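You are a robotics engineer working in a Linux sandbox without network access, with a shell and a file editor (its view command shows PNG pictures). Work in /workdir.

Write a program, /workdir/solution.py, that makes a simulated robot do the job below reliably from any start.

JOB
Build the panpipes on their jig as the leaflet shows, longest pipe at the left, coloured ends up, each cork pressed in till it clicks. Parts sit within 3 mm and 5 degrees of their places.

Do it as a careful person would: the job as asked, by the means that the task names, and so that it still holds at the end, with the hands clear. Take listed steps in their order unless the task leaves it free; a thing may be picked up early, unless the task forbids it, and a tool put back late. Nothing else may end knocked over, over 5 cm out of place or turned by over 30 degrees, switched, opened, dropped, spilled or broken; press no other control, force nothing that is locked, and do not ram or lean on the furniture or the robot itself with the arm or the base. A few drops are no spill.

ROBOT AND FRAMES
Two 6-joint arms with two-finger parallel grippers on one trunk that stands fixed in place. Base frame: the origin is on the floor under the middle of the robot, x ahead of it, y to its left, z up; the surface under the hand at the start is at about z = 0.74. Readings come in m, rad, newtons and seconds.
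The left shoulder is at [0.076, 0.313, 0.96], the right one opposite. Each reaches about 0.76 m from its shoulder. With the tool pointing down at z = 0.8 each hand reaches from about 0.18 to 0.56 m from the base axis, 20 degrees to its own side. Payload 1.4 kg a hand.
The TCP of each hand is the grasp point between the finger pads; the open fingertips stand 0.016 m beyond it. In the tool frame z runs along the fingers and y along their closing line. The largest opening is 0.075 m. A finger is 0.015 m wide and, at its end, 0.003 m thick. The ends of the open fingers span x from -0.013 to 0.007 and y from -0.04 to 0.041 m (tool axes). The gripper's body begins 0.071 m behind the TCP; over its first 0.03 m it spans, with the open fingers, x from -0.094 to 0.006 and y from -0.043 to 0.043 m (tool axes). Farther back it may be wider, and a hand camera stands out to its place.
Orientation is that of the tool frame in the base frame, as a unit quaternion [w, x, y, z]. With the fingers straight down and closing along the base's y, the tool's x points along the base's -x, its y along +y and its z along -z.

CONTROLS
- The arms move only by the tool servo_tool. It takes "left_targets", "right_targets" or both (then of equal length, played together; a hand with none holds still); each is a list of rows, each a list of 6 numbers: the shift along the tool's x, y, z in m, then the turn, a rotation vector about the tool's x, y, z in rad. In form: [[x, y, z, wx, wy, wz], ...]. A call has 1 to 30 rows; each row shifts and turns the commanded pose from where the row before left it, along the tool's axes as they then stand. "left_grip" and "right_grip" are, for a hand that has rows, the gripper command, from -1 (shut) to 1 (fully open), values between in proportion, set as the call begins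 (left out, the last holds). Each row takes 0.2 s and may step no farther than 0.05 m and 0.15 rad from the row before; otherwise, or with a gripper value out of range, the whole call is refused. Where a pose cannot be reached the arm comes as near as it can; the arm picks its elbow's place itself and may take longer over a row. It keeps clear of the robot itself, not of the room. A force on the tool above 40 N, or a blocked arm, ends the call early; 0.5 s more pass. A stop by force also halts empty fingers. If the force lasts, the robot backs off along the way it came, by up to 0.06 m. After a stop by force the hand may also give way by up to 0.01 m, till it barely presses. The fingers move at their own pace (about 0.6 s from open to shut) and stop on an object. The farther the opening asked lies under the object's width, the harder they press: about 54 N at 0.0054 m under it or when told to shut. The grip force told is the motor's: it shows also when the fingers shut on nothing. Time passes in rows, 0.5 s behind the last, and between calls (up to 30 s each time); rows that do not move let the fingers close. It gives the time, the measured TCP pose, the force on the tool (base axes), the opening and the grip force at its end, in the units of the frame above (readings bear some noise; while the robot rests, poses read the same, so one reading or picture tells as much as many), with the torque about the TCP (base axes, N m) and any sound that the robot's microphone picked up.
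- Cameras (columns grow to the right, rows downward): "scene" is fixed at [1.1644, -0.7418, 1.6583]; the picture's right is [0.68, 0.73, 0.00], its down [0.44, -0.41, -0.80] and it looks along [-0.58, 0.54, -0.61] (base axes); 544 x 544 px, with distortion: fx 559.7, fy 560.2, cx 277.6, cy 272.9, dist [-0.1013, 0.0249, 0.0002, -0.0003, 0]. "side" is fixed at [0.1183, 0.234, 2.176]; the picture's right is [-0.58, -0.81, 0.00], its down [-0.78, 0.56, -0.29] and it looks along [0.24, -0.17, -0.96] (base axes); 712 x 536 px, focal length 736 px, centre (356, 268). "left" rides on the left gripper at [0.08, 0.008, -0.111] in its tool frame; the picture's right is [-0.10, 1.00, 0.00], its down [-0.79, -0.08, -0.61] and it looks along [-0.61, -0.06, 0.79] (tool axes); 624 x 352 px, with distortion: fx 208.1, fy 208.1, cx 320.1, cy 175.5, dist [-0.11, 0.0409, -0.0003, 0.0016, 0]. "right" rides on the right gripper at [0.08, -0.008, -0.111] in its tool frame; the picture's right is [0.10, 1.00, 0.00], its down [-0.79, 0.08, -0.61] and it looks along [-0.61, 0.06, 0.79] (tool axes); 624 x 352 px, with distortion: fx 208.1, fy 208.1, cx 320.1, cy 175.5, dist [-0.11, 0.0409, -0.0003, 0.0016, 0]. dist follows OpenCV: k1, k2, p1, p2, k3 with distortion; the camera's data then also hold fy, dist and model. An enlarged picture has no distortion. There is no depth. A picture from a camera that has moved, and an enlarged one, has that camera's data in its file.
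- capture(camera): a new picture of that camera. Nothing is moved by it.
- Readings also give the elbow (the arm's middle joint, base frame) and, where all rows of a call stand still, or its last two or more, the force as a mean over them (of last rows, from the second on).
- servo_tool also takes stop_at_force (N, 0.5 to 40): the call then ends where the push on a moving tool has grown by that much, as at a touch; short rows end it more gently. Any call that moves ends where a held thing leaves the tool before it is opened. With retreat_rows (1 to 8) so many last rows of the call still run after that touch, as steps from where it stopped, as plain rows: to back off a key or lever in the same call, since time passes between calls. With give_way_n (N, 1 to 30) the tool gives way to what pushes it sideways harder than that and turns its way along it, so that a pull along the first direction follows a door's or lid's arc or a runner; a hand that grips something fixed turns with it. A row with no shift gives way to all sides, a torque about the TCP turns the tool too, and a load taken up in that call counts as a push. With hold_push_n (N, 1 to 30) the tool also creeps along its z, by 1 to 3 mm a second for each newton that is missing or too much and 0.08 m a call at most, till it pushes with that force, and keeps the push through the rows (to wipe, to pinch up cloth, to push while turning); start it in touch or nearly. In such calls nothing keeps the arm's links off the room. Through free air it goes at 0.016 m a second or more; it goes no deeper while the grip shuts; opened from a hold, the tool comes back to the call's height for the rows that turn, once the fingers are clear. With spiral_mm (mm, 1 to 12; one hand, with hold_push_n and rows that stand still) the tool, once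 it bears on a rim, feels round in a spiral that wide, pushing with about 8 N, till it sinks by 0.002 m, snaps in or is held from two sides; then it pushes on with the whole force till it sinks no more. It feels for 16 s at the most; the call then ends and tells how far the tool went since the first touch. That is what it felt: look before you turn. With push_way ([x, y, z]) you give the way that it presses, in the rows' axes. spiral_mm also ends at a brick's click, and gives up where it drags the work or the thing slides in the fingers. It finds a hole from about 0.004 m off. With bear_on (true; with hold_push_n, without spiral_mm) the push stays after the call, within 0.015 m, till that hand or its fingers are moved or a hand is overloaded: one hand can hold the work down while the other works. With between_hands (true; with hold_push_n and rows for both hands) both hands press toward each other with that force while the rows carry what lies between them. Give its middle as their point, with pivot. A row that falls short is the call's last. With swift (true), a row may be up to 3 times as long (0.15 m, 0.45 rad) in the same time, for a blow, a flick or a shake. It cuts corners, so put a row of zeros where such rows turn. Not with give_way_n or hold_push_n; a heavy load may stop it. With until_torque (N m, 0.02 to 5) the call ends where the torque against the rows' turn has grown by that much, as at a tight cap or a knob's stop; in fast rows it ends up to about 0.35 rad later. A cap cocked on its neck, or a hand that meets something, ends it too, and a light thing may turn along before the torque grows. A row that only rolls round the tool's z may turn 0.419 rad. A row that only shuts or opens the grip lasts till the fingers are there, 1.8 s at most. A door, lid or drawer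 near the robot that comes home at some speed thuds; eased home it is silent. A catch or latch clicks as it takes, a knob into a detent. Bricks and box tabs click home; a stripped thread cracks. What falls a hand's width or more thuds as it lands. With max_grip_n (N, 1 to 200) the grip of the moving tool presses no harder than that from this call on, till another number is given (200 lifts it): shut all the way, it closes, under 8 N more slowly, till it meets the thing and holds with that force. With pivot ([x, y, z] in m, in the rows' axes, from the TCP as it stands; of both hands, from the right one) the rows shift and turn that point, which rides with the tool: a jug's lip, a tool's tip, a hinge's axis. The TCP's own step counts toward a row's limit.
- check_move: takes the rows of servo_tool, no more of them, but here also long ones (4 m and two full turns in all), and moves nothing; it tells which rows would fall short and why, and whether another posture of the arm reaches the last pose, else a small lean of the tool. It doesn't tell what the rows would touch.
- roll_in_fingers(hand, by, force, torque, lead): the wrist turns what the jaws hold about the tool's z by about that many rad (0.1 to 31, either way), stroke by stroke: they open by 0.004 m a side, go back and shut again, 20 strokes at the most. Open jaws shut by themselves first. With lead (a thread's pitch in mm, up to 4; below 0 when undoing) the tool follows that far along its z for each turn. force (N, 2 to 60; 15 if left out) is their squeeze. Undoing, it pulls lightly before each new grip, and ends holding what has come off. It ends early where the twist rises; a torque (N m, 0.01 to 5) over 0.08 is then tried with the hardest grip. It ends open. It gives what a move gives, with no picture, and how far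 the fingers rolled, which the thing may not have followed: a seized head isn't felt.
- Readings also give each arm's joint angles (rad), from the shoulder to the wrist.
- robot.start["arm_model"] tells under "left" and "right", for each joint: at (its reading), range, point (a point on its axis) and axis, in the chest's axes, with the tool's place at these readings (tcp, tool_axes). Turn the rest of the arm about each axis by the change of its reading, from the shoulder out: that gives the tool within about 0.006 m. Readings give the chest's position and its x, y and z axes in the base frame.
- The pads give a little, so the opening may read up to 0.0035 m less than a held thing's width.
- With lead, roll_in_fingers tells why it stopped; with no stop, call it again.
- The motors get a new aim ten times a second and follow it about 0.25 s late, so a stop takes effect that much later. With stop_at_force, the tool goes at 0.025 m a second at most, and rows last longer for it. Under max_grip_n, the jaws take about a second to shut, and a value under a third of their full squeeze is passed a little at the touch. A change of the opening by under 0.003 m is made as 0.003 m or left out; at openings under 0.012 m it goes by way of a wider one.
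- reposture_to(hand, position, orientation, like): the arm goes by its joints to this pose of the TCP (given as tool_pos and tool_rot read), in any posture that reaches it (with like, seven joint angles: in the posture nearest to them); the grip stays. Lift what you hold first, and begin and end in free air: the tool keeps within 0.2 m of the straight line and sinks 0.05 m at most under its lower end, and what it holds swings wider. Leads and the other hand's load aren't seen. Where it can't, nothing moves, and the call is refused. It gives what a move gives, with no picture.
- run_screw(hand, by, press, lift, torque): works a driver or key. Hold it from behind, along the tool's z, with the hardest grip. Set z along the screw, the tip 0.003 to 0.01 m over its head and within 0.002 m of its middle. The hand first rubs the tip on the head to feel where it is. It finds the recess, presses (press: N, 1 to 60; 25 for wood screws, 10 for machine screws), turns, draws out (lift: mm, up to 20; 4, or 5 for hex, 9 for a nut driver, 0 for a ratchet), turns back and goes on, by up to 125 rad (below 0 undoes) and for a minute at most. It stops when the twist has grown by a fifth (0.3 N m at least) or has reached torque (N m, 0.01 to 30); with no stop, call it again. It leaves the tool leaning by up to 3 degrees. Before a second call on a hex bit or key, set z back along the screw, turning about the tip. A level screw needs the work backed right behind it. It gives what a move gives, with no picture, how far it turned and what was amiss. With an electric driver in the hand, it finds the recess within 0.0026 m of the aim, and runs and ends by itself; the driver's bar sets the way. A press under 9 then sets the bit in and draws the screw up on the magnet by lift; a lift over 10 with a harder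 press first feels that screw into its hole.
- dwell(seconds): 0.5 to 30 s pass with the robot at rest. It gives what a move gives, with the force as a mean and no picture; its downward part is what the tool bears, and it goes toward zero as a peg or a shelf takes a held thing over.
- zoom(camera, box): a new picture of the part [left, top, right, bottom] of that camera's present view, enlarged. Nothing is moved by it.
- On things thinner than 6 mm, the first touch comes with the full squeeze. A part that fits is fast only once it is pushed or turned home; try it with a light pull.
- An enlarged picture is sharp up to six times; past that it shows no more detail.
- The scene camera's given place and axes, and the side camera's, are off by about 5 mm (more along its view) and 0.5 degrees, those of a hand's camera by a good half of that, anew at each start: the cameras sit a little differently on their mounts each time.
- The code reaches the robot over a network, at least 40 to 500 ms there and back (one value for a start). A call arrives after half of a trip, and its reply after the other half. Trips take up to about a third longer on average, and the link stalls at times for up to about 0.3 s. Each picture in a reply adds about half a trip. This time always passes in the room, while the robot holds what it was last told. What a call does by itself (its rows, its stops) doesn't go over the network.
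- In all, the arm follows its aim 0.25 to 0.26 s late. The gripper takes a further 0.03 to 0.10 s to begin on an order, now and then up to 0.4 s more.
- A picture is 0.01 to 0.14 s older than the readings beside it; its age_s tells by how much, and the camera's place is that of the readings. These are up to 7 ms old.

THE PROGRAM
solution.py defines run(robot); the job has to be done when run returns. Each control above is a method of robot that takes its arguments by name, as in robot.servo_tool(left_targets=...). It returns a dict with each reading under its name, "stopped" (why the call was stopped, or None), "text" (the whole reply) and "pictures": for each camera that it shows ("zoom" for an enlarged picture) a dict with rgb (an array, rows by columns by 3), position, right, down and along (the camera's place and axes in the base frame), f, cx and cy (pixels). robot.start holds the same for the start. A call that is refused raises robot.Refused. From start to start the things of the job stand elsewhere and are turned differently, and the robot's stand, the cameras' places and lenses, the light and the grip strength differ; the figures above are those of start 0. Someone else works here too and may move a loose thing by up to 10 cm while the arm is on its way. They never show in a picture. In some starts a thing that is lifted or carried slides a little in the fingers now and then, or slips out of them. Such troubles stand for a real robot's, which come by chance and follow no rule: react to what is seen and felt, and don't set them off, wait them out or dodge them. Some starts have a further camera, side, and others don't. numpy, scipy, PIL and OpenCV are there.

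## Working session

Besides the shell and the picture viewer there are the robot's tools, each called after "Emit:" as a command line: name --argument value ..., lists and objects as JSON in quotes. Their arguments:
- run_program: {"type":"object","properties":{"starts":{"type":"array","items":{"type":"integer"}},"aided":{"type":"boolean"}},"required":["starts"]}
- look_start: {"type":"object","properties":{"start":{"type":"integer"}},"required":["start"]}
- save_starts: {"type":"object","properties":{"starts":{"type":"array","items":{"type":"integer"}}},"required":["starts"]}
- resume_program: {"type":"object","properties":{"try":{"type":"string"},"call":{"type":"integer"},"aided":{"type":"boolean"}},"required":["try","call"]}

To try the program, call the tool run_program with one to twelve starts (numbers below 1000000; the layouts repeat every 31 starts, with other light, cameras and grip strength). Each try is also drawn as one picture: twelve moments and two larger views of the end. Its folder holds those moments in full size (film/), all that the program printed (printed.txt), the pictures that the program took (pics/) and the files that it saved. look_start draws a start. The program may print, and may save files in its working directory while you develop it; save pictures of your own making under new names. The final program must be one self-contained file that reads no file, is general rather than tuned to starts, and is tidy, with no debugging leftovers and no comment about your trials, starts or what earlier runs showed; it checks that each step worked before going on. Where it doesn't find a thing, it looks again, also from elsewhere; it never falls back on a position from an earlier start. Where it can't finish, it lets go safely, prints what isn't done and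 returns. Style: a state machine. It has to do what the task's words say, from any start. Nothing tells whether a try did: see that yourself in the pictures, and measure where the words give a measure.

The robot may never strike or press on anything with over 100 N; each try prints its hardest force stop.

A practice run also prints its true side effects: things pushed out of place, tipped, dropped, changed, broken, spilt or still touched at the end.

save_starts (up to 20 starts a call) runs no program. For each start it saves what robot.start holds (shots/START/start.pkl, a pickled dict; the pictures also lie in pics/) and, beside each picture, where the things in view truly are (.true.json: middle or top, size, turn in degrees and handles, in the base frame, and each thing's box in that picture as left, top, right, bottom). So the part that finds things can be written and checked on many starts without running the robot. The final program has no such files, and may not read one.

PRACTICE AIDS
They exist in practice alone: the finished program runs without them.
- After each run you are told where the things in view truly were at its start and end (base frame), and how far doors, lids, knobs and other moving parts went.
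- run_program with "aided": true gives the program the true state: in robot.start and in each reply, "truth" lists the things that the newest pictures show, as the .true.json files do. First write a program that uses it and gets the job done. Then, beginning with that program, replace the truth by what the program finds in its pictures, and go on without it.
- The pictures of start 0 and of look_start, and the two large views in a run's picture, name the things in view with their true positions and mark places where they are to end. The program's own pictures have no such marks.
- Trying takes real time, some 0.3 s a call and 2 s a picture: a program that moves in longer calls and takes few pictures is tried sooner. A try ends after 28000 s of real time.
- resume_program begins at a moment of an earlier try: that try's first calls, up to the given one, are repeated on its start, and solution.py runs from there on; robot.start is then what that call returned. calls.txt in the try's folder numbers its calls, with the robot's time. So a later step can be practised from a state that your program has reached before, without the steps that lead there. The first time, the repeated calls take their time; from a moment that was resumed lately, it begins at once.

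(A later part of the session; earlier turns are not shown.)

```bash
cd /workdir && cat src/30_things.py src/60_planning.py src/78_moves.py src/90_run.py
```

```text
# ---------------------------------------------------------------- the things of the job (mm)

TABLE = 0.74
YELLOW, RED, BLUE = (-8.0, 16.0, -8.0), (3.0, -4.8, 1.8), (-2.8, 0.0, 2.8)
PITCH = 21.0
JIG_TOP, SEAT_TOP, LIP_TOP, PEG_TOP, POST_TOP = 20.0, 30.0, 33.4, 50.0, 62.0
BAND_LENGTH, BAND_WIDTH, BAND_HEIGHT, BAND_WALL, TAB_HEIGHT = 174.0, 27.0, 16.0, 3.0, 7.0
PIPE_LENGTHS = (172, 154, 138, 117, 105, 90, 81, 73)
PIPE_RADIUS, BORE = 9.0, 6.45
CORK_HEAD, CORK_STEM = 13.0, 9.0
STAND_TOP, STAND_PEG, BLOCK_TOP = 12.0, 34.0, 18.0
LEAFLET_LEAN = 30 * DEG
STAND_PEGS = ((52, 0), (52, -52), (52, 52), (0, 52), (0, -52), (-52, 0), (-52, -52), (-52, 52))
BLOCK_HOLES = [(x, y) for x in (-47, 0, 47) for y in (-47, 0, 47) if x or y]


def peg_offset(k):
    """Where peg k (0 is the leftmost) stands along the jig, in mm."""
    return (3.5 - k) * PITCH


def make_jig():
    s = Shape()
    s.box((-34.7, -124, 0), (34.7, 124, JIG_TOP), 2.5, foot=0.15)
    for k in range(8):
        s.round(0, peg_offset(k), 6, JIG_TOP, PEG_TOP, (0, 2), ends=(0.4, 1))
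    for e in (-1, 1):
        s.box((-20, e * 83.4, JIG_TOP), (20, e * 108, SEAT_TOP), 1)
        s.box((-20, e * 87.5, SEAT_TOP), (20, e * 92.5, LIP_TOP), 0.7, weight=0.3)
        for f in (-1, 1):
            s.box((f * 14, e * 83.5, SEAT_TOP), (f * 20, e * 87.5, LIP_TOP), 0.7, weight=0.3)
        s.round(0, e * 100, 4.95, SEAT_TOP, POST_TOP, (0, 1), ends=(0.2, 1))
        s.box((-10, e * 124, 0), (10, e * 145, 2), weight=0).round(0, e * 135, 4.5, 2, 5, weight=0)
        s.print_on([(-35.1, e * y, z) for y, z in ((49.8, 4.1), (100.2, 4.1), (100.2, 15.7), (49.8, 15.7))], -EX, 1.4)
    return s


def make_band(tint, tabs):
    """A band, about its middle, with its length along y."""
    s = Shape(2.5, tint)
    w, l, h, t = BAND_WIDTH / 2, BAND_LENGTH / 2, BAND_HEIGHT / 2, BAND_WALL
    outer, inner = np.array([w, l, h]), np.array([w - t, l - t, h])
    s.box_edges(-outer, outer, 0.8, (3, 1, 3), 0.7)
    s.box_edges(-inner, inner, 0.8, (3, 0.8, 3), 0.7, hollow=True)
    for e in (-1, 1):
        s.box((e * (w - t), -l, -h), (e * w, l, h), 0.8, weight=0).box((-w, e * (l - t), -h), (w, e * l, h), 0.8, weight=0)
        s.fill((e * (w - 4), 4 - l, -4), (e * (w - 4), l - 4, 4), 4, 14)
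        if tabs:
            s.box((-7, e * (l - 2), -h), (7, e * 107, TAB_HEIGHT - h), 0.8, weight=1.5, foot=0.7)
            s.fill((-3.5, e * 94, 3.5 - h), (3.5, e * 103.5, 3.5 - h), 3.5, 10)
        x = e * (w + 0.25)
        for z in (-5.5, 5.5):
            s.print_on([(x, -83.5, z - 0.8), (x, 83.5, z - 0.8), (x, 83.5, z + 0.8), (x, -83.5, z + 0.8)], e * EX, 0.3)
        for y in np.arange(-7, 8) * 11.14:
            s.print_on([(x, y - 4.9, 0), (x, y, 4.2), (x, y + 4.9, 0), (x, y, -4.2)], e * EX, 0.5)
    return s


def make_pipe(length):
    """A pipe, about its bottom end, with its coloured ring near the top."""
    s = Shape(2.0, YELLOW)
    s.round(0, 0, PIPE_RADIUS, 0, length, weight=0.6, ends=(2.5, 3))
    s.circle(0, 0, length, BORE, weight=4)
    s.circle(0, 0, 0, BORE, (0, -1), (0, -1), weight=4)
    for below in (4.8, 12.8):
        s.circle(0, 0, length - below, PIPE_RADIUS, (1, 0), (1, 0), weight=4)
    return s.fill((0, 0, 6), (0, 0, length - 6), PIPE_RADIUS, 9)


def make_cork():
    """A cork, about the underside of its head, with the stem downward."""
    s = Shape(1.2, YELLOW)
    s.round(0, 0, PIPE_RADIUS, 0, CORK_HEAD, (0.8, 0.8)).round(0, 0, 6, -CORK_STEM, 0, (0.8, 0), ends=(1, 0.3))
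    return s.fill((0, 0, 6.5), (0, 0, 6.5), 9, 1).fill((0, 0, -4), (0, 0, -4), 6, 1)


def make_stand(pipes=()):
    """The stand with these pipes on it, as one shape."""
    s = Shape(3.0, YELLOW if pipes else None).box((-67, -67, 0), (67, 67, STAND_TOP), 2, weight=0.5, foot=0.3)
    for k, (x, y) in enumerate(STAND_PEGS):
        if k not in pipes:
            s.round(x, y, 4.5, STAND_TOP, STAND_TOP + STAND_PEG, weight=0)
            continue
        top = STAND_TOP + PIPE_LENGTHS[k]
        s.round(x, y, PIPE_RADIUS, STAND_TOP, top, ends=(0.3, 1.5)).fill((x, y, 40), (x, y, top - 25), 9, 60)
        s.circle(x, y, top, BORE, weight=3)
        for below in (4.8, 12.8):
            s.circle(x, y, top - below, PIPE_RADIUS, (1, 0), (1, 0), weight=3)
    return s


def make_leaflet():
    """The sheet on its easel, about the middle of its lower edge; it leans back by LEAFLET_LEAN."""
    s = Shape(6.0, BLUE).box((0, -210, 0), (3, 210, 297))
    return s.fill((0, -170, 25), (0, 170, 25), 5, 50)


def make_block():
    s = Shape().box((-65, -65, 0), (65, 65, BLOCK_TOP), 0.3, foot=0.3)
    for x, y in BLOCK_HOLES:
        s.circle(x, y, BLOCK_TOP, 6.6, weight=4)
    return s


JIG, STAND, BLOCK, LEAFLET, CORK = make_jig(), make_stand(), make_block(), make_leaflet(), make_cork()
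PLAIN_BAND, STRAP_BAND = make_band(RED, False), make_band(BLUE, True)
PIPES = [make_pipe(length) for length in PIPE_LENGTHS]


# ---------------------------------------------------------------- clearance and paths

FAR = 0.03
TRAVEL_MARGIN, CLUTTER_HEIGHT = 0.014, 0.018


class Space:
    """The free space of one arm, with its fingers gap mm apart and, maybe, a load (shape, pose in the tool)."""

    def __init__(self, hand, bias, bodies, gap, load=None):
        self.hand, self.bias = hand, bias
        self.bodies = [(shape, inv(T), apply(T, shape.corners())) for shape, T in bodies]
        on_tool = np.vstack([hand_shape(gap).balls, CAMERA_STALK.balls])
        own = len(on_tool)
        if load:
            on_tool = np.vstack([on_tool, np.c_[apply(load[1], load[0].balls[:, :3]), load[0].balls[:, 3]]])
        slack = 0.035 * np.maximum(np.linalg.norm(on_tool[:, :3] - EZ * TIP * MM, axis=1) - 0.02, 0)
        slack[own:] *= 0.3
        self.groups = [(6, on_tool[:, :3])] + [(j, s.balls[:, :3]) for j, s in LINKS.items() if j > 1]
        self.radii = np.concatenate([on_tool[:, 3] + slack] + [s.balls[:, 3] + 0.008 for j, s in LINKS.items() if j > 1])

    def clearance(self, qs, floor=TABLE):
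        """For each row of joint angles: the least distance from the floor and the bodies, up to FAR."""
        if len(qs) > 1000:
            return np.concatenate([self.clearance(rows, floor) for rows in np.array_split(qs, len(qs) // 500)])
        frames = link_poses(self.hand, qs)
        centres = np.concatenate([apply(frames[j], points) for j, points in self.groups], 1)
        gaps = centres[..., 2] - floor - self.radii
        x, y, z = np.moveaxis(centres, -1, 0).astype(np.float32)
        reach = np.float32(self.radii + FAR)
        for shape, back, corners in self.bodies:
            low, high = np.float32(corners.min(0)), np.float32(corners.max(0))
            rows, balls = np.nonzero((z < high[2] + reach) & (x > low[0] - reach) & (x < high[0] + reach)
                                     & (y > low[1] - reach) & (y < high[1] + reach))
            if len(rows):
                distance = shape.distance(apply(back, centres[rows, balls])) - self.radii[balls]
                gaps[rows, balls] = np.minimum(gaps[rows, balls], distance)
        return np.minimum(gaps.min(1), FAR)

    def cost(self, poses, rises, wanted=0.004, least=0.0008):
        """How awkward each tool pose (..., 4, 4) is, with the way straight up from it; infinite where it can't be done."""
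        lifted = np.repeat(poses.reshape(1, -1, 4, 4), len(rises), 0)
        lifted[..., 2, 3] += np.array(rises)[:, None]
        qs, room = joint_angles(self.hand, lifted, self.bias)
        room = room.min(0)
        cost = np.where((room > 2.5 * DEG) & (lifted[0, :, 2, 2] < 0.2), 3 * np.maximum(1 - room / (14 * DEG), 0) ** 2, np.inf)
        cost += 4 * np.maximum(np.abs(qs[0, :, 4]) - 55 * DEG, 0)
        free = np.full(len(cost), FAR)
        for level in qs:
            index = np.flatnonzero(np.isfinite(cost) & (free > least))
            if len(index):
                free[index] = np.minimum(free[index], self.clearance(level[index]))
        return np.where(free > least, cost + 4 * np.maximum(1 - free / wanted, 0) ** 2, np.inf).reshape(poses.shape[:-2])

    def path(self, start, goal):
        """Joint-space corners of a free way from start to goal, or None. Near its ends it may pass closer."""
        ends, floor = np.array([start, goal]), TABLE + CLUTTER_HEIGHT
        end_points = link_poses(self.hand, ends)[6][:, :3, 3]
        end_free = self.clearance(ends, floor)

        def free_share(a, b):
            shares = np.linspace(0, 1, int(np.abs(b - a).max() / 0.02) + 2)[1:]
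            qs = a + shares[:, None] * (b - a)
            away = np.linalg.norm(link_poses(self.hand, qs)[6][:, None, :3, 3] - end_points, axis=-1)
            needed = np.minimum((end_free - 0.001 + 0.15 * away).min(1), TRAVEL_MARGIN)
            blocked = np.flatnonzero(self.clearance(qs, floor) < needed)
            return 1.0 if not len(blocked) else 0.8 * shares[blocked[0]] - 0.8 * shares[0]

        corners = [start, goal] if free_share(start, goal) == 1 else self._grow_trees(start, goal, free_share)
        for _ in range(2 if corners and len(corners) > 2 else 0):
            dense = [a + (b - a) * t for a, b in zip(corners, corners[1:]) for t in (0, 1 / 3, 2 / 3)] + [corners[-1]]
            corners, k = [dense[0]], 0
            while k < len(dense) - 1:
                k = next(j for j in range(len(dense) - 1, k, -1) if j == k + 1 or free_share(dense[k], dense[j]) == 1)
                corners.append(dense[k])
        return corners

    def _grow_trees(self, start, goal, free_share):
        trees = [[[start]], [[goal]]]
        low = np.minimum(JOINT_LOW + self.bias + 0.05, np.minimum(start, goal))
        high = np.maximum(JOINT_HIGH + self.bias - 0.05, np.maximum(start, goal))

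        def grow(tree, target):
            branch = min(tree, key=lambda b: norm((b[-1] - target) * [1, 1, 0.8, 0.5, 0.4, 0.3]))
            share = free_share(branch[-1], target)
            if share > 0:
                tree.append(branch + [branch[-1] + share * (target - branch[-1])])
            return share

        for turn in range(800):
            mine, other = trees[turn % 2], trees[1 - turn % 2]
            upward = np.array([0, -0.5, 0.15, 0, 0, 0]) * RANDOM.random()
            target = start + (goal - start) * RANDOM.uniform(-0.1, 1.1, 6) + upward + RANDOM.normal(size=6) * (0.1 + turn / 800)
            if grow(mine, np.clip(target, low, high)) > 0 and grow(other, mine[-1][-1]) == 1:
                return trees[0][-1] + trees[1][-1][-2::-1]
        return None


# ---------------------------------------------------------------- parts, their grips and their berths

TIP_CORNERS = np.array([[FINGER_FRONT, 0, TIP], [FINGER_BACK, 0, TIP]])
ROUND_TURNS = spins(EZ, np.arange(36) * 10 * DEG)
QUARTER = spins(EZ, np.pi / 2)
ON_SIDE = raised(spins(EY, -np.pi / 2), PIPE_RADIUS * MM)


def flat_stances(yaws, rest=np.eye(4)):
    return [flat_pose(0, 0, TABLE, yaw * DEG) @ rest for yaw in yaws]


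def tip_grip(tilt, point, overlap, reach):
    """The tool's pose on a part: the fingertips go overlap mm below the point and reach mm beyond it."""
    R = tool_rotation(0, tilt * DEG)
    corners = TIP_CORNERS @ R.T
    side = 1 if tilt >= 0 else -1
    offset = [side * (reach - (side * corners[:, 0]).max()), 0, -overlap - corners[:, 2].min()]
    return pose(R, (np.array(point) + offset) * MM)


class Grips:
    """Grips of one width (mm): tool poses in the part's frame, each with a price for being less than ideal."""

    def __init__(self, width, grips):
        self.width = width
        self.poses, self.prices = (np.array(column) for column in zip(*grips))


class Part(Thing):
    """A thing to be built in. Its turns leave it alike; only the first kind of its grips is fit for building it in."""

    def __init__(self, name, shape, stances, step, turns, grips):
        super().__init__(name, shape, stances, step)
        self.turns, self.grips, self.clicked = turns, grips, False

    @property
    def placed(self):
        return self.berth is not None and self.berth.final


def new_band(name, shape):
    across = [(QUARTER @ tip_grip(tilt, (along, 0, 0), 5, 6), abs(along) / 80 + abs(tilt - 10) / 80)
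              for along in (-73, -62, -45, -22, 0, 22, 45, 62, 73) for tilt in (-45, -30, -15, 0, 15, 25, 35, 45, 55, 65)]
    end_wall = [(shift((0, e * (BAND_LENGTH - BAND_WALL) / 2 * MM, 0)) @ tip_grip(tilt, (0, 0, 0), -1.2, reach), 3.0)
                for e in (-1, 1) for tilt, reach in ((20, 6.5), (35, 7.5), (45, 8.0), (55, 8.2))]
    return Part(name, shape, flat_stances(range(0, 180, 4), raised(np.eye(4), BAND_HEIGHT / 2 * MM)), 0.005,
                spins(EZ, [0, np.pi]), [Grips(BAND_WIDTH, across), Grips(BAND_WALL, end_wall)])


def new_pipe(k):
    length = PIPE_LENGTHS[k]
    grips = [(tip_grip(tilt, (0, 0, length), overlap, 6.3), price + abs(tilt) / 90)
             for tilt in (-75, -60, -45, -30, -15, 0, 15, 30, 37, 45, 52, 60, 75) for overlap, price in ((13, 0.7), (20, 0.0))]
    stances = flat_stances(range(0, 360, 5), ON_SIDE @ raised(np.eye(4), -length / 2 * MM))
    return Part(f"pipe {k + 1}", PIPES[k], stances, 0.005, ROUND_TURNS, [Grips(2 * PIPE_RADIUS, grips)])


def new_cork():
    head = [(tip_grip(tilt, (0, 0, CORK_HEAD), 11.5 - max(-tilt - 45, 0) / 10, 6.0), abs(tilt) / 90)
            for tilt in (-70, -60, -50, -45, -30, -15, 0, 15, 30, 45, 55, 65, 75, 90)]
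    middle = raised(spins(EY, np.pi / 2), (CORK_HEAD - CORK_STEM) / 2 * MM)
    ends = [(middle @ QUARTER @ spins(EZ, turn) @ tip_grip(tilt, (0, 0, 0), 6, 6), 1.0)
            for turn in (0, np.pi) for tilt in (-30, -15, 0, 15, 30, 45, 60)]
    return Part("cork", CORK, flat_stances(range(0, 360, 20), ON_SIDE), 0.003, ROUND_TURNS,
                [Grips(2 * PIPE_RADIUS, head), Grips(CORK_HEAD + CORK_STEM, ends)])


Gate = collections.namedtuple("Gate", "height marks offset")


def gate(height, marks, offset=0):
    """A narrow place on the way down to a seat: there the marks have to be in line, offset along y (all in mm)."""
    return Gate(height * MM, np.array(marks) * MM, EY * offset * MM)


class Berth:
    """A seat for a part, on a base or on the table. The part comes down onto it from entry mm above, through gates."""

    def __init__(self, base, seat, entry=0.0, gates=(), final=False):
        self.base, self.seat, self.entry, self.gates, self.final = base, seat, entry * MM, gates, final

    @property
    def pose(self):
        return self.base.pose @ self.seat if self.base else self.seat

    @property
    def rises(self):
        return 0, self.entry / 2 + 0.005, self.entry + 0.025


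def socket(base, place, depth, tip=0.0, final=False):
    """The berth of a round part that goes depth mm onto a peg or into a hole; its tip lies that far under its origin."""
    return Berth(base, shift(np.array(place) * MM), depth, [gate(depth, [(0, 0, -tip)])], final)


def band_pocket(jig):
    ends = [(0, e * BAND_LENGTH / 2, -BAND_HEIGHT / 2) for e in (-1, 1)]
    return Berth(jig, raised(np.eye(4), (SEAT_TOP + BAND_HEIGHT / 2) * MM), PEG_TOP - SEAT_TOP, [gate(LIP_TOP - SEAT_TOP, ends)], True)


def strap_posts(jig):
    heights = [JIG_TOP + length - POST_TOP for length in PIPE_LENGTHS]
    gates = [gate(height, [(0, peg_offset(k), -BAND_HEIGHT / 2)], 2.5 * (k == 0)) for k, height in enumerate(heights)]
    return Berth(jig, raised(np.eye(4), (POST_TOP + BAND_HEIGHT / 2) * MM), heights[0], gates, True)


# ---------------------------------------------------------------- choosing moves

Move = collections.namedtuple("Move", "cost arm part hold width berth")
NO_MOVE = Move(np.inf, *[None] * 5)
PICK_PLAY, RELEASE_PLAY = 9, 6
PICK_RISES, EASY, DETOUR_PRICE = (0, 0.02, 0.045), 4.5, 2.0
PUT_DOWN_AREA = (0.27, 0.55, -0.32, 0.36)


def cheapest(moves):
    return min(moves, key=lambda move: move.cost, default=NO_MOVE)


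def handling(world, arm, part, grips, poses, rises, usable=True):
    """For each of the part's poses and each usable grip: the least cost of holding it there, and the hold that has it."""
    holds = part.turns[None] @ grips.poses[:, None]
    costs = np.full((len(poses),) + holds.shape[:2], np.inf)
    usable = np.broadcast_to(usable, len(holds))
    space = world.space(arm, grips.width + (PICK_PLAY + RELEASE_PLAY) / 2, [part], alone=True)
    costs[:, usable] = space.cost(np.array(poses)[:, None, None] @ holds[usable], rises)
    return costs.min(-1), holds[np.arange(len(holds)), costs.argmin(-1)]


def picks(world, part):
    """For each arm and kind of grip: the costs of taking the part where it is, and the holds."""
    for arm, grips in itertools.product(world.arms, part.grips):
        costs, holds = handling(world, arm, part, grips, [part.pose], part.berth.rises if part.berth else PICK_RISES)
        yield arm, grips, costs[0] + grips.prices, holds[0]


def placings(world, part, berth):
    """For each arm: the costs of putting the part into the berth, by grip."""
    return {arm: handling(world, arm, part, part.grips[0], [berth.pose], berth.rises)[0][0] for arm in world.arms}


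def spare_berths(world, part, count):
    """Free pegs for a pipe, and places on the table with room round them."""
    berths = [peg for peg in world.stand_pegs + world.jig_pegs if part in world.pipes and world.is_free(peg)]
    bodies = [(shape, inv(T)) for shape, T in world.bodies(part) + [(TRUNK, np.eye(4))]]
    for _ in range(40 * count):
        x, y, yaw = RANDOM.uniform(PUT_DOWN_AREA[::2] + (-np.pi,), PUT_DOWN_AREA[1::2] + (np.pi,))
        T = flat_pose(x, y, 0, yaw) @ part.stances[0]
        centres, radii = apply(T, part.shape.balls[:, :3]), part.shape.balls[:, 3]
        if len(berths) < count and all((shape.distance(apply(back, centres)) - radii).min() > 0.022 for shape, back in bodies):
            berths.append(Berth(None, T))
    return berths


def detour(world, part, ways, ends):
    """The best first move to a spare berth, from where the part can be put in at the costs ends."""
    best, main = NO_MOVE, part.grips[0]
    ways = [way for way in ways if np.isfinite(way[2]).any()]
    for _ in range(8 if ways else 0):
        berths = spare_berths(world, part, 24)
        poses, rises = [berth.pose for berth in berths], max(berth.rises for berth in berths)
        onward = np.min([(handling(world, arm, part, main, poses, rises, np.isfinite(end))[0] + end + main.prices).min(1)
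                         for arm, end in ends.items()], 0)
        for arm, grips, costs, holds in ways:
            total = handling(world, arm, part, grips, poses, rises, np.isfinite(costs))[0] + costs + np.minimum(onward, 30)[:, None]
            k, j = np.unravel_index(total.argmin(), total.shape)
            best = cheapest([best, Move(total[k, j] + DETOUR_PRICE, arm, part, holds[j], grips.width, berths[k])])
        if best.cost < EASY + DETOUR_PRICE:
            break
    return best


def plan_move(world, parts, berth):
    """The best move that brings one of these like parts into the berth, or on its way there."""
    ends = placings(world, parts[0], berth)
    ways = {part: list(picks(world, part)) for part in parts}
    direct = [Move((costs + ends[arm]).min(), arm, part, holds[(costs + ends[arm]).argmin()], grips.width, berth)
              for part in parts for arm, grips, costs, holds in ways[part] if grips is part.grips[0]]
    best = cheapest(direct)
    if best.cost > EASY:
        handiest = min(parts, key=lambda part: min(way[2].min() for way in ways[part]))
        best = cheapest([best, detour(world, handiest, ways[handiest], ends)])
    return best


def plan_press(world, cork):
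    """The arm, its pose on the cork and the point of its shut fingertips that press with the least leverage on the wrist."""
    stances = list(itertools.product(range(-180, 180, 10), range(-20, 21, 5), range(-5, 41, 5)))
    poses = np.array([pose(tool_rotation(heading * DEG, tilt * DEG, lean * DEG)) for heading, lean, tilt in stances])
    points = np.array([(np.interp(tilt, (-3, 3), (FINGER_BACK, FINGER_FRONT)), 0, TIP) for _, _, tilt in stances]) * MM
    top = apply(cork.pose, EZ * CORK_HEAD * MM)
    poses[:, :3, 3] = top - apply(poses, points[:, None])[:, 0]
    options = []
    for arm in world.arms:
        levers = point_slopes(link_poses(arm.hand, joint_angles(arm.hand, poses)[0]), top)[:, 3:, 2]
        costs = world.space(arm, 0, [cork], alone=True).cost(poses, (0, 0.02)) + np.linalg.norm(levers, axis=1) / 0.02
        options.append((costs.min(), arm, inv(cork.pose) @ poses[costs.argmin()], points[costs.argmin()]))
    return min(options, key=lambda option: option[0])


def run(robot):
    job = Job(robot)
    while job.state:
        job.advance()
    undone = job.undone()
    print(f"Not finished ({job.trouble}): " + "; ".join(undone) if undone else "The panpipes are built.")
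```

```bash
cd /workdir && cat src/10_math.py src/25_arm.py src/50_belief.py debug.py restore.py dev.py plantest.py
```

```text
import collections
import copy
import functools
import itertools

import cv2
import numpy as np
from scipy import linalg, ndimage
from scipy.spatial import ConvexHull
from scipy.spatial.transform import Rotation

MM = 0.001
DEG = np.pi / 180
EX, EY, EZ = np.eye(3)
RANDOM = np.random.default_rng(0)


# ---------------------------------------------------------------- rigid motions

def unit(v):
    v = np.asarray(v, float)
    return v / np.maximum(np.linalg.norm(v, axis=-1, keepdims=True), 1e-12)


def norm(v):
    return float(np.linalg.norm(v))


def rot(vector):
    return cv2.Rodrigues(np.asarray(vector, float))[0]


def rot_vector(R):
    return Rotation.from_matrix(R).as_rotvec()


def rot_between(a, b):
    """The shortest rotation that takes direction a to direction b."""
    axis = np.cross(a, b)
    return rot(unit(axis) * np.arctan2(norm(axis), np.dot(a, b)))


def pose(R=np.eye(3), p=(0, 0, 0)):
    T = np.eye(4)
    T[:3, :3], T[:3, 3] = R, p
    return T


def spins(axis, angles):
    """Poses (..., 4, 4) that turn about one axis by each of the angles."""
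    K, angles = np.zeros((4, 4)), np.asarray(angles, float)[..., None, None]
    K[:3, :3] = np.cross(np.eye(3), axis)
    return np.eye(4) + np.sin(angles) * K + (1 - np.cos(angles)) * (K @ K)


def flat_pose(x, y, z, yaw):
    return pose(rot(EZ * yaw), (x, y, z))


def shift(v):
    return pose(p=v)


def raised(T, height):
    return shift(EZ * height) @ T


def inv(T):
    return pose(T[:3, :3].T, -T[:3, :3].T @ T[:3, 3])


def apply(T, points):
    """Points moved by a pose; with a stack of poses, one set of points for each."""
    if T.ndim > 2:
        return points @ np.swapaxes(T[..., :3, :3], -1, -2) + T[..., None, :3, 3]
    return np.asarray(points, float) @ T[:3, :3].T + T[:3, 3]


def to_pose(step):
    """Pose of a six-vector: shift, then rotation vector."""
    return pose(rot(step[3:]), step[:3])


def to_step(T):
    return np.r_[T[:3, 3], rot_vector(T[:3, :3])]


def blend(A, B, share):
    """The pose that lies this share of the straight way from A to B."""
    return pose(A[:3, :3] @ rot(share * rot_vector(A[:3, :3].T @ B[:3, :3])), A[:3, 3] + share * (B[:3, 3] - A[:3, 3]))


def adjoint(T):
    """Maps a small step from the frame T into the frame in which T is given."""
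    R, p = T[:3, :3], T[:3, 3]
    return np.block([[R, np.cross(p, R.T).T], [np.zeros((3, 3)), R]])


def spread(shifts, turns):
    """Covariance of a step, from standard deviations in mm and degrees."""
    return np.diag(np.r_[np.ones(3) * shifts * MM, np.ones(3) * turns * DEG] ** 2)


def carry_spread(cov, T):
    A = adjoint(T)
    return A @ cov @ A.T


def yaw_of(v):
    return float(np.arctan2(v[1], v[0]))


def angle_between(a, b):
    return float(np.arctan2(norm(np.cross(a, b)), np.dot(a, b)))


# ---------------------------------------------------------------- the arms' geometry

HANDS = ("left", "right")
SIDE = {"left": 1, "right": -1}
UPPER_ARM, FOREARM, WRIST_LINK, SHOULDER_STEP = 0.264, np.array([0.245, 0, 0.06]), 0.074, 0.02
WRIST_TO_TCP = np.array([0.044, 0, 0.1663])
TOOL_AHEAD = np.array([[0, 0, 1.0], [0, 1, 0], [-1, 0, 0]])
TOOL_DOWN = np.diag([-1.0, 1, -1])
JOINT_LOW = np.array([-1.7, -0.9, 0.30, -1.535, -1.535, -2.059])
JOINT_HIGH = np.array([1.7, 2.059, 2.85, 1.535, 1.535, 2.059])
JOINT_AXES = np.array([EZ, EY, EY, EY, EZ, EX])


def arm_base(hand):
    return np.array([0.06, 0.3 * SIDE[hand], 0.96])


def link_poses(hand, q):
    """The frames of the six joints and of the tool, for joint angles (..., 6) in this file's own signs."""
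    offsets = (arm_base(hand), EX * SHOULDER_STEP, EZ * UPPER_ARM, FOREARM, EX * WRIST_LINK, np.zeros(3))
    angles = np.moveaxis(q - np.array([0, 0, np.pi / 2, 0, 0, 0]), -1, 0)
    T, frames = np.eye(4), []
    for offset, axis, angle in zip(offsets, JOINT_AXES, angles):
        T = T @ shift(offset) @ spins(axis, angle)
        frames.append(T)
    return frames + [T @ pose(TOOL_AHEAD, TOOL_AHEAD @ WRIST_TO_TCP)]


def joint_angles(hand, T, bias=0.0):
    """Joint angles for tool poses (..., 4, 4), and how far (rad) each lies inside the joints' ranges, moved by bias."""
    R = T[..., :3, :3]
    wrist = T[..., :3, 3] - R @ WRIST_TO_TCP - arm_base(hand)
    swing = np.arctan2(wrist[..., 1], wrist[..., 0])
    M = R @ TOOL_AHEAD.T
    c, s = np.cos(swing)[..., None], np.sin(swing)[..., None]
    out, across = c * M[..., 0, :] + s * M[..., 1, :], c * M[..., 1, :] - s * M[..., 0, :]
    pitch = np.arctan2(-M[..., 2, 0], out[..., 0])
    r = np.hypot(wrist[..., 0], wrist[..., 1]) - SHOULDER_STEP - WRIST_LINK * np.cos(pitch)
    z = wrist[..., 2] + WRIST_LINK * np.sin(pitch)
    forearm = norm(FOREARM)
    cosine = (r * r + z * z - UPPER_ARM ** 2 - forearm ** 2) / (2 * UPPER_ARM * forearm)
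    bend = np.arccos(np.clip(cosine, -1, 1))
    shoulder = np.arctan2(r, z) - np.arctan2(forearm * np.sin(bend), UPPER_ARM + forearm * np.cos(bend))
    elbow = bend + np.arctan2(FOREARM[2], FOREARM[0])
    q = np.stack([swing, shoulder, elbow, pitch - shoulder - elbow + np.pi / 2,
                  np.arcsin(np.clip(across[..., 0], -1, 1)), np.arctan2(-across[..., 2], across[..., 1])], -1)
    room = np.minimum(q - bias - JOINT_LOW, JOINT_HIGH + bias - q) * [1, 1, 0.6, 1, 1, 1]
    return q, room.min(-1) - 5 * np.maximum(cosine - 1, 0)


def point_slopes(frames, point):
    """How a point (..., 3) that rides on the tool moves with each joint: (..., 6, 3)."""
    return np.stack([np.cross(F[..., :3, :3] @ axis, point - F[..., :3, 3]) for F, axis in zip(frames, JOINT_AXES)], -2)


def tool_rotation(heading, tilt=0.0, lean=0.0):
    """Fingers down, the camera looking along heading; tilt swings the fingers that way, lean sideways."""
    return rot(EZ * heading) @ rot(EX * lean) @ rot(-EY * tilt) @ TOOL_DOWN


TIP, FINGER_FRONT, FINGER_BACK = 16.0, 6.5, -5.8
# Cuts through a finger: z, how far back it reaches in x, and its inner and outer face in y.
FINGER_CUTS = ((TIP, FINGER_BACK, 0.0, 2.9), (-10.9, -31.3, 0.9, 7.6), (-34.0, -56.0, 2.9, 17.2), (-59.0, -92.0, 4.0, 28.0))


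@functools.lru_cache(maxsize=64)
def hand_shape(gap):
    """The gripper with its fingers gap mm apart, in the tool frame."""
    s = Shape(1.5)
    slope = unit([-1, 0, 1])
    for e in (-1, 1):
        cuts = [np.array([(x, e * (gap / 2 + y), z) for x in (FINGER_FRONT, back) for y in (inner, outer)])
                for z, back, inner, outer in FINGER_CUTS]
        for near, far in zip(cuts, cuts[1:]):
            s.hull(np.vstack([near, far]))
        for near, far in zip(cuts[:2], cuts[1:3]):
            s.line(near[1], far[1], EX, unit([0, e, 0.3]))
            s.line(near[0], far[0], EX, -e * EY, weight=0.3)
            s.line(near[2], far[2], -e * EY, slope, weight=0.6)
        s.line(cuts[0][0], cuts[0][1], EX, EZ, weight=4)
        s.line(cuts[0][0], cuts[0][2], -e * EY, EZ)
        heights, backs, inners, outers = np.array(FINGER_CUTS[::-1]).T
        for z in (14.4, 11, 7, 2, -4, -11, -20, -31, -46):
            back, inner, outer = (np.interp(z, heights, v) for v in (backs, inners, outers))
            r, y = (outer - inner) / 2, e * (gap / 2 + (inner + outer) / 2)
            s.fill((back + 1.2 * r, y, z), (FINGER_FRONT - r, y, z), r, 2.3 * r)
        s.fill((-82, e * (gap / 2 + 18), -60), (-4, e * (gap / 2 + 18), -60), 12, 20)
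    s.box((-94, -46, -100), (6, 46, -62), weight=0).fill((-79, -31, -80), (-9, 31, -80), 18, 31)
    s.round(-44, 0, 32, -200, -100, weight=0).fill((-44, 0, -120), (-44, 0, -180), 35, 30)
    return s


def make_links():
    """Rough bodies of the upper arm, the forearm and the wrist, by the number of their joint."""
    upper = Shape().box((-35, -42, -30), (35, 42, 295), weight=0).fill((0, 0, 60), (0, 0, 264), 48, 52)
    fore = Shape().box((-30, -40, 15), (275, 40, 92), weight=0).fill((20, 0, 52), (245, 0, 52), 46, 45)
    wrist = Shape().box((-32, -40, -32), (108, 40, 92), weight=0).fill((0, 0, 5), (74, 0, 55), 44, 74)
    return {1: upper, 2: fore, 3: wrist}


LINKS = make_links()
CAMERA_STALK = Shape().box((-15, -14, -128), (96, 14, -100), weight=0)
CAMERA_STALK.fill((0, 0, -116), (60, 0, -116), 10, 15).fill((82, -6, -114), (82, 6, -114), 18, 12)
HAND_BULK = Shape().box((-94, -66, -200), (8, 66, -45), weight=0).box((-50, -48, -45), (8, 48, TIP), weight=0)
TRUNK = Shape().box((-150, -420, 700), (175, 420, 870), weight=0).round(0, 0, 45, 870, 2000, weight=0)


# ---------------------------------------------------------------- what is believed about the world

class Frame:
    """An estimated pose, given in its parent's frame."""

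    def __init__(self, parent=None, local=None):
        self.parent, self.local, self.index = parent, local, None

    @property
    def pose(self):
        return self.parent.pose @ self.local if self.parent else self.local

    def slopes(self):
        return np.eye(6)

    def correct(self, change):
        self.local = self.local @ to_pose(change)


class Chain(Frame):
    """An arm's joints. Their true angles differ from the read ones by an offset and by sag under weight.

    The first joint bears no weight; in place of sag it has backlash.
    """

    DOUBT = np.diag(np.r_[1.0, 1.0, 1.0, 2.5, 2.5, 2.0, 0.1, 0.2, 0.3, 0.7, 0.7, 0.0] + 0.01) ** 2 * DEG ** 2
    BACKLASH, BACKLASH_DOUBT = 0.13 * DEG, np.diag(np.eye(12)[6] * 0.06 * DEG) ** 2
    MASSES = ((1, (0, 0, 0.13), 1.4), (2, (0.12, 0, 0.05), 1.0), (3, (0.07, 0, 0.04), 0.45),
              (4, (0.03, 0, 0), 0.4), (5, (0.08, 0, 0), 0.75))

    def __init__(self, hand, T):
        super().__init__()
        self.hand, self.errors = hand, np.zeros(12)
        self.read_q = joint_angles(hand, T)[0]
        self.read(T)

    def loads(self, q):
        """The torque of the arm's weight on each joint."""
        frames = link_poses(self.hand, q)
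        return np.array([sum(np.cross(apply(frames[i], at) - frames[j][:3, 3], -9.81 * mass * EZ)
                             for i, at, mass in self.MASSES if i >= j) @ (frames[j][:3, :3] @ JOINT_AXES[j])
                         for j in range(6)])

    def bias(self, q):
        return self.errors[:6] + self.errors[6:] * self.loads(q)

    def read(self, T, swings=()):
        """Take in a reading; swings are the angles that the first joint went through on the way."""
        q = joint_angles(self.hand, T)[0]
        for step in np.diff(np.r_[self.read_q[0], swings, q[0]]):
            self.errors[6] = np.clip(self.errors[6] - step, -self.BACKLASH, self.BACKLASH)
        self.read_q, self.levers = q, self.loads(q) + np.eye(6)[0]
        self.correct(np.zeros(12))

    def slopes(self):
        frames = link_poses(self.hand, self.q)
        axes = np.array([adjoint(inv(frames[6]) @ F)[:, 3:] @ axis for F, axis in zip(frames, JOINT_AXES)]).T
        return np.hstack([axes, axes * self.levers])

    def correct(self, change):
        self.errors += change
        self.q = self.read_q + self.errors[:6] + self.errors[6:] * self.levers
        self.local = link_poses(self.hand, self.q)[6]


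class Belief:
    """The joint uncertainty of all frames: a Kalman filter over their small errors."""

    def __init__(self):
        self.cov, self.frames = np.zeros((0, 0)), []

    def restart(self, frame, cov):
        """Give a frame this uncertainty, independent of all else."""
        if frame.index is None:
            frame.index = slice(len(self.cov), len(self.cov) + len(cov))
            self.cov = np.pad(self.cov, (0, len(cov)))
            self.frames.append(frame)
        self.loosen(frame, cov, keep=0.0)

    def loosen(self, frame, cov, keep=1.0):
        """Add to a frame's uncertainty, after scaling its present errors by keep."""
        self.cov[frame.index] *= np.reshape(keep, (-1, 1))
        self.cov[:, frame.index] *= keep
        self.cov[frame.index, frame.index] += cov

    def slopes(self, frame):
        result, carry = np.zeros((6, len(self.cov))), np.eye(6)
        while frame:
            result[:, frame.index] += carry @ frame.slopes()
            carry, frame = carry @ adjoint(inv(frame.local)), frame.parent
        return result

    def relation(self, frame, other):
        """How one frame's pose, as seen from another, depends on the errors; and its covariance."""
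        slopes = self.slopes(frame) - adjoint(inv(frame.pose) @ other.pose) @ self.slopes(other)
        return slopes, slopes @ self.cov @ slopes.T

    def absorb(self, slopes, before, step, after):
        """Take in that a relation has moved by step, and that its covariance has shrunk from before to after."""
        gain = self.cov @ slopes.T @ np.linalg.inv(before)
        change = gain @ step
        self.cov -= gain @ (before - after) @ gain.T
        self.cov = (self.cov + self.cov.T) / 2
        for frame in self.frames:
            if frame.local is not None:
                frame.correct(change[frame.index])


class Thing(Frame):
    """Something on the table, with the stances in which it can rest there. It is known while it has a local pose."""

    def __init__(self, name, shape, stances, step=0.005):
        super().__init__()
        self.name, self.shape, self.stances, self.step = name, shape, stances, step
        self.berth, self.last_seen = None, None

    @property
    def known(self):
        return self.local is not None and (not isinstance(self.parent, Thing) or self.parent.known)

    @property
    def middle(self):
        return apply(self.pose, (self.shape.low + self.shape.high) / 2)

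    def corners(self):
        return apply(self.pose, self.shape.corners())


# ================= development hooks (not part of the final program)
import time as _time, pickle as _pickle, os as _os, builtins as _b, traceback as _tb
np.set_printoptions(precision=2, suppress=True, linewidth=200)
DBG = dict(n=0, view=None, items=[], notes=[], calls=0, t0=_time.time(), log=[], events=[])
_log = open('log.txt', 'w')
def print(*a):
    _log.write(' '.join(str(x) for x in a) + '\n'); _log.flush()
def mm(v): return np.round(np.asarray(v) * 1000, 1)
def fmt(step): return '[' + ' '.join(f'{v:.1f}' for v in np.r_[step[:3] / MM, step[3:] / DEG]) + ']'
def desc(T): return f"h{yaw_of(np.cross(T[:3,1],EZ))/DEG:.0f}/t{np.arccos(np.clip(-T[2,2],-1,1))/DEG:.0f}"
def _flush():
    view = DBG['view']
    if view is None: return
    im = view.rgb[:, :, ::-1].copy()
    for pixels, good in DBG['items']:
        q = np.round(pixels).astype(int); im[q[:, 1], q[:, 0]] = (0, 255, 0) if good else (0, 0, 255)
    for k, t in enumerate([f"#{view.number}"] + DBG['notes']):
        cv2.putText(im, t, (3, 12 + 12 * k), 0, 0.38, (0, 0, 0), 3); cv2.putText(im, t, (3, 12 + 12 * k), 0, 0.38, (255, 255, 255), 1)
    cv2.imwrite(f"o{view.number:04d}.jpg", im, [1, 85])
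def _note(view, name, shape, fit, good, others, before=None):
    if DBG['view'] is None or DBG['view'].rgb is not view.rgb: DBG.update(view=view, items=[], notes=[])
    if fit is None or fit.seen == 0: return
    DBG['items'].append((Outline(view, shape, fit.pose, others, limit=3000).pixels, good))
    step = fmt(to_step(inv(before) @ fit.pose)) if before is not None else ''
    step += ' sd' + fmt(np.sqrt(np.diag(fit.cov)))
    DBG['notes'].append(f"{name} {fit.share:.2f}/{fit.seen:.0f}")
    if (name != 'fingers' or not good) and not (name == 'cork' and fit.share < 0.3 and DBG['job'].state in ('count_corks', 'search')): print(f"   #{view.number} {name} {fit.share:.2f}/{fit.seen:.0f} {'' if good else 'BAD '}{step}")
    _flush()
def _hook():
    picture, fit_frame, find, servo, reaches, advance, line, watch = Arm.picture, World.fit_frame, World.find, Arm.servo, Fit.reaches, Job.advance, Arm.line, Job.watch
    def reaches2(self, *a): DBG['fit'] = self; return reaches(self, *a)
    def picture2(self, *a, **k):
        view = picture(self, *a, **k); DBG['calls'] += 1; view.number = DBG['calls']; return view
    def fit_frame2(self, view, frame, shape, others, *a, **k):
        frozen = copy.copy(view.update()); before = frame.pose
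        good = fit_frame(self, view, frame, shape, others, *a, **k)
        _note(frozen, getattr(frame, 'name', 'fingers'), shape, DBG['fit'], good, others, before); return good
    def find2(self, view, thing, *a, **k):
        frozen = copy.copy(view.update()); shape, others = self.looks_of(thing); t = _time.time()
        good = find(self, view, thing, *a, **k)
        _note(frozen, 'find ' + thing.name, shape, DBG['fit'], good, others)
        if good: print('      at', mm(thing.middle), f'yaw {yaw_of(thing.pose[:3, 2 if thing in self.corks + self.pipes else 0]) / DEG:.0f} {_time.time() - t:.1f}s')
        return good
    def servo2(self, aims, *a, **k):
        before = self.reply
        try: servo(self, aims, *a, **k)
        finally:
            if self.reply is not before:
                DBG['calls'] += 1
                DBG['log'].append(dict(n=DBG['calls'], hand=self.hand, aim=self.aim, read=self.read, rows=len(aims), how=k, force=self.force, torque=np.array(self.reply[self.hand + '_ft_torque']), joints=self.reply[self.hand + '_joint angles'], gap=self.gap, clock=self.reply['clock'], true=self.pose, stopped=self.reply['stopped'], lead=self.lead.copy(), state=DBG['job'].state))
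                odd = [l for l in self.reply['text'].splitlines() if not l.startswith(('clock', 'left', 'right', 'chest'))]
                if odd: print('   call', DBG['calls'], 'TEXT', odd, {k: v for k, v in self.reply.items() if not k.startswith(('clock', 'left', 'right', 'chest', 'text', 'pictures'))})
                job = DBG['job']
                if job.state == 'press' and self.force[2] > 2: print('     press', DBG['calls'], 'at', mm(self.pose[:3, 3]), 'force', self.force, 'lag', (joint_angles(self.hand, self.aim)[0] - self.chain.read_q) / DEG)
    def line2(self, T, stride=0.008, point=(0, 0, 0), **k):
        line(self, T, stride, point, **k); job = DBG['job']
        if job.state in ('insert', 'grasp', 'approach', 'press'):
            h = f"h={(T @ job.move.part.local)[2, 3] / MM - job.seat_pose()[2, 3] / MM:.1f}" if job.state == 'insert' else ''
            print('    ', DBG['calls'], 'line', h, 'err', mm(apply(self.pose, point) - apply(T, point)), 'turn', rot_vector(self.pose[:3, :3] @ T[:3, :3].T) / DEG, 'F', self.force, 'gap', self.gap)
    def watch2(self, passage):
        watch(self, passage); m = self.marks(passage)
        print(f'  gate {passage.height / MM:.0f}: part vs seat', mm(apply(self.move.part.pose, m) - apply(self.seat_pose(), m)).ravel(), 'turn', rot_vector(self.move.part.pose[:3, :3] @ self.seat_pose()[:3, :3].T) / DEG)
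    def advance2(self):
        DBG['job'] = self; state, mishaps = self.state, self.mishaps
        if state in ('choose', 'carry', 'insert', 'press', 'recover'): checkpoint(self)
        print(f"== {state} (call {DBG['calls']}, {_time.time() - DBG['t0']:.0f}s)")
        advance(self)
        if self.mishaps > mishaps: print('!! MISHAP', self.trouble); DBG['events'].append(f"{DBG['calls']} {state}: {self.trouble[:90]}")
        if self.state == 'search': DBG['events'].append(f"{DBG['calls']} search {self.sought.name}")
        if self.state == 'approach':
            m = self.move; print(f"## {m.part.name} at {mm(m.part.middle)} cost {m.cost:.1f} {m.arm.hand} w{m.width:.0f} {desc(m.part.pose @ m.hold)} -> {m.berth.base.name if m.berth.base else 'table'} {mm(m.berth.pose[:3, 3])} {'' if m.berth.final else 'DETOUR'}")
        if state == 'carry' and self.state == 'insert': print('   holding', desc(self.move.arm.pose), 'watcher at', mm(self.world.other(self.move.arm).camera.pose[:3, 3]))
        if state == 'release' and self.move.part.berth: print('   sits', mm(misplacement(self.move.part, self.move.part.berth)[0]))
        if globals().get('STOP') and STOP(self): checkpoint(self); self.state = None
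    Arm.picture, World.fit_frame, World.find, Arm.servo, Fit.reaches, Job.advance, Arm.line, Job.watch = picture2, fit_frame2, find2, servo2, reaches2, advance2, line2, watch2
_hook()
def _named():
    named = {k: v for k, v in globals().items() if isinstance(v, Shape) or isinstance(v, type) and v.__module__ == Shape.__module__ or k in ('Move', 'Gate')}
    named.update({f'pipe{k}': v for k, v in enumerate(PIPES)})
    return named
def checkpoint(job):
    ids = {id(v): k for k, v in _named().items()}; robot = job.world.left.robot
    class P(_pickle.Pickler):
        def persistent_id(self, o):
            if o is robot: return 'robot'
            if o is job.refused: return 'refused'
            if isinstance(o, View): return 'lens' + ('left' if o is job.world.left.lens else 'right')
            if isinstance(o, dict) and 'pictures' in o and o['pictures']: return ('reply', {k: v for k, v in o.items() if k != 'pictures'})
            if isinstance(o, Grips): return 'grips'
            return ids.get(id(o))
    with open(f"ck{DBG['calls']:04d}.pkl", 'wb') as f: P(f).dump((job, DBG['calls']))
    if not _os.path.exists('lens.pkl'): _pickle.dump({'lens' + a.hand: {k: v for k, v in vars(a.lens).items() if k != 'rgb'} for a in job.world.arms}, open('lens.pkl', 'wb'))
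RESTORE
_run = run
def run(robot):
    try:
        if globals().get('RESUME'):
            job = restore(RESUME, robot)
            while job.state: job.advance()
            print(job.trouble, job.undone())
        else: _run(robot)
    except Exception: print(_tb.format_exc()); _b.print(_tb.format_exc()[-600:])
    finally:
        _pickle.dump(DBG['log'], open('log.pkl', 'wb'))
        _b.print(f"calls {DBG['calls']} real {_time.time() - DBG['t0']:.0f}s cpu {_time.process_time():.0f}s open {len(DBG['job'].open_steps())} clicked {sum(c.clicked for c in DBG['job'].world.corks)}", *DBG['events'][:14], sep='\n')
def restore(path, robot):
    import pickle, os
    named = {k: v for k, v in globals().items() if isinstance(v, (Shape, type))}
    named.update({f'pipe{k}': v for k, v in enumerate(PIPES)}); named.update(robot=robot, refused=getattr(robot, 'Refused', KeyError), grips=None)
    for k, v in pickle.load(open(os.path.dirname(path) + '/lens.pkl', 'rb')).items(): named[k] = View.__new__(View); vars(named[k]).update(v)
    class U(pickle.Unpickler):
        def persistent_load(self, k): return k[1] if isinstance(k, tuple) else named[k]
    job, calls = U(open(path, 'rb')).load(); w = job.world
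    if 'DBG' in globals(): DBG['calls'] = calls
    for part, fresh in zip(w.parts, [new_band('', PLAIN_BAND)] + [new_pipe(k) for k in range(8)] + [new_band('', STRAP_BAND)] + [new_cork()] * 8): part.grips = fresh.grips
    return job
import glob,json,pickle,os,sys,time
for f in sorted(glob.glob('/workdir/src/[0-9]*.py')):
    if int(os.path.basename(f)[:2])<90: exec(compile(open(f).read(),f,'exec'))
from mont import mont
np.set_printoptions(precision=3,suppress=True,linewidth=200)
def loadpic(png):
    p=json.load(open(png[:-4]+'.json')); p['rgb']=cv2.imread(png)[:,:,::-1].copy(); return p
def runpics(run):
    fs=[f for f in sorted(glob.glob(f'/workdir/runs/{run}/pics/*.png'),key=lambda f:int(os.path.basename(f).split('_')[0])) if not os.path.basename(f).startswith('000')]
    return fs
def draw(view,items,k=1,text=None):
    im=cv2.resize(view.rgb[:,:,::-1].copy(),None,fx=k,fy=k,interpolation=cv2.INTER_CUBIC)
    cols=[(0,255,0),(255,0,255),(255,255,0),(0,255,255),(255,0,0),(0,0,255)]
    for j,(s,T) in enumerate(items):
        o=Outline(view,s,T,[x for i,x in enumerate(items) if i!=j],limit=3000)
        for p in o.pixels:
            q=np.round((p+0.5)*k-0.5).astype(int); im[q[1],q[0]]=cols[j%6]
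            if k>1: im[q[1]:q[1]+2,q[0]:q[0]+2]=cols[j%6]
    if text: cv2.putText(im,text,(3,14),0,0.5,(255,255,255),3); cv2.putText(im,text,(3,14),0,0.5,(0,0,0),1)
    return im
def ray(v,u,w):
    return v.pose[:3,3], unit(v.pose[:3,:3]@[(u-v.centre[0])/v.f,(w-v.centre[1])/v.fy,1])
def tri(*rs):
    A=sum(np.eye(3)-np.outer(d,d) for o,d in rs); b=sum((np.eye(3)-np.outer(d,d))@o for o,d in rs); return np.linalg.solve(A,b)
exec(open('/workdir/restore.py').read())
from dev import *
lay=pickle.load(open('v/lay.pkl','rb'))
def lying(x,y,yaw):  # stem toward yaw
    return flat_pose(x,y,TABLE+0.009,yaw)@spins(EY,-np.pi/2)@shift([0,0,-0.002])
def desc(T):
    z=T[:3,2]; return f"h{yaw_of(np.cross(T[:3,1],EZ))/DEG:.0f}/t{np.arccos(-z[2])/DEG:.0f}"
class R: pass
def world(s):
    r=R(); r.start=pickle.load(open(f'shots/{s}/start.pkl','rb')); w=World(r)
    tr={json.dumps(t['centre']):t for c in glob.glob(f'shots/{s}/pics/*.true.json') for t in json.load(open(c))['things']}.values()
    J=lay[s]['jig']; S=lay[s]['stand']; B=lay[s]['block']
    w.put_on_table(w.jig,flat_pose(*J[:2,3],TABLE,0)); w.put_on_table(w.stand,flat_pose(*S[:2,3],TABLE,yaw_of(S[:3,0]))); w.put_on_table(w.block,flat_pose(*B[:2,3],TABLE,yaw_of(B[:3,0])))
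    n=0
    for t in tr:
        if 'band' in t['name']: w.put_on_table(getattr(w,t['name'][:5]),flat_pose(*t['centre'],(t['yaw']+90)*DEG))
        if 'cork' in t['name'] and n<8:
            c=w.corks[n]; n+=1
            if t['tilt']>45: w.put_on_table(c,lying(*t['centre'][:2],t['yaw']*DEG))
            else: w.seat(c,min(w.holes,key=lambda h:norm(h.pose[:2,3]-t['centre'][:2])))
    return w,n
if __name__=='__main__':
  order=[int(c) for c in sys.argv[3]]; corder=[int(c) for c in sys.argv[4]]
  for s in range(int(sys.argv[1]),int(sys.argv[2])):
    t0=time.time(); w,n=world(s); out=[]
    steps=[([p],w.homes[p],p.name[:6].replace(' ','')) for p in [w.plain]+[w.pipes[k] for k in order]+[w.strap]]+[(w.corks,w.mouths[k],f'c{k}') for k in (corder if n==8 else corder[:n//2]+corder[n//2-n:])]
    for parts,berth,name in steps:
        for leg in range(4):
            loose=[p for p in parts if p.known and not p.placed]
            m=plan_move(w,loose,berth)
            if not np.isfinite(m.cost):
                out.append(f'{name}:NONE@{loose[0].middle[:2]}'); w.seat(loose[0],berth); break
            if m.cost>3.5 or not m.berth.final or len(sys.argv)>5: out.append(f"{name}:{m.cost:.1f}{m.arm.hand[0]}{m.width:.0f}{desc(m.part.pose@m.hold)}"+('' if m.berth.final else '>'+(m.berth.base.name[:4] if m.berth.base else 'T')))
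            if m.berth.base: w.seat(m.part,m.berth)
            else: w.put_on_table(m.part,m.berth.seat)
            if m.berth.final: break
    print(s,f'{time.time()-t0:.0f}s n={n}',' '.join(out),flush=True)
```

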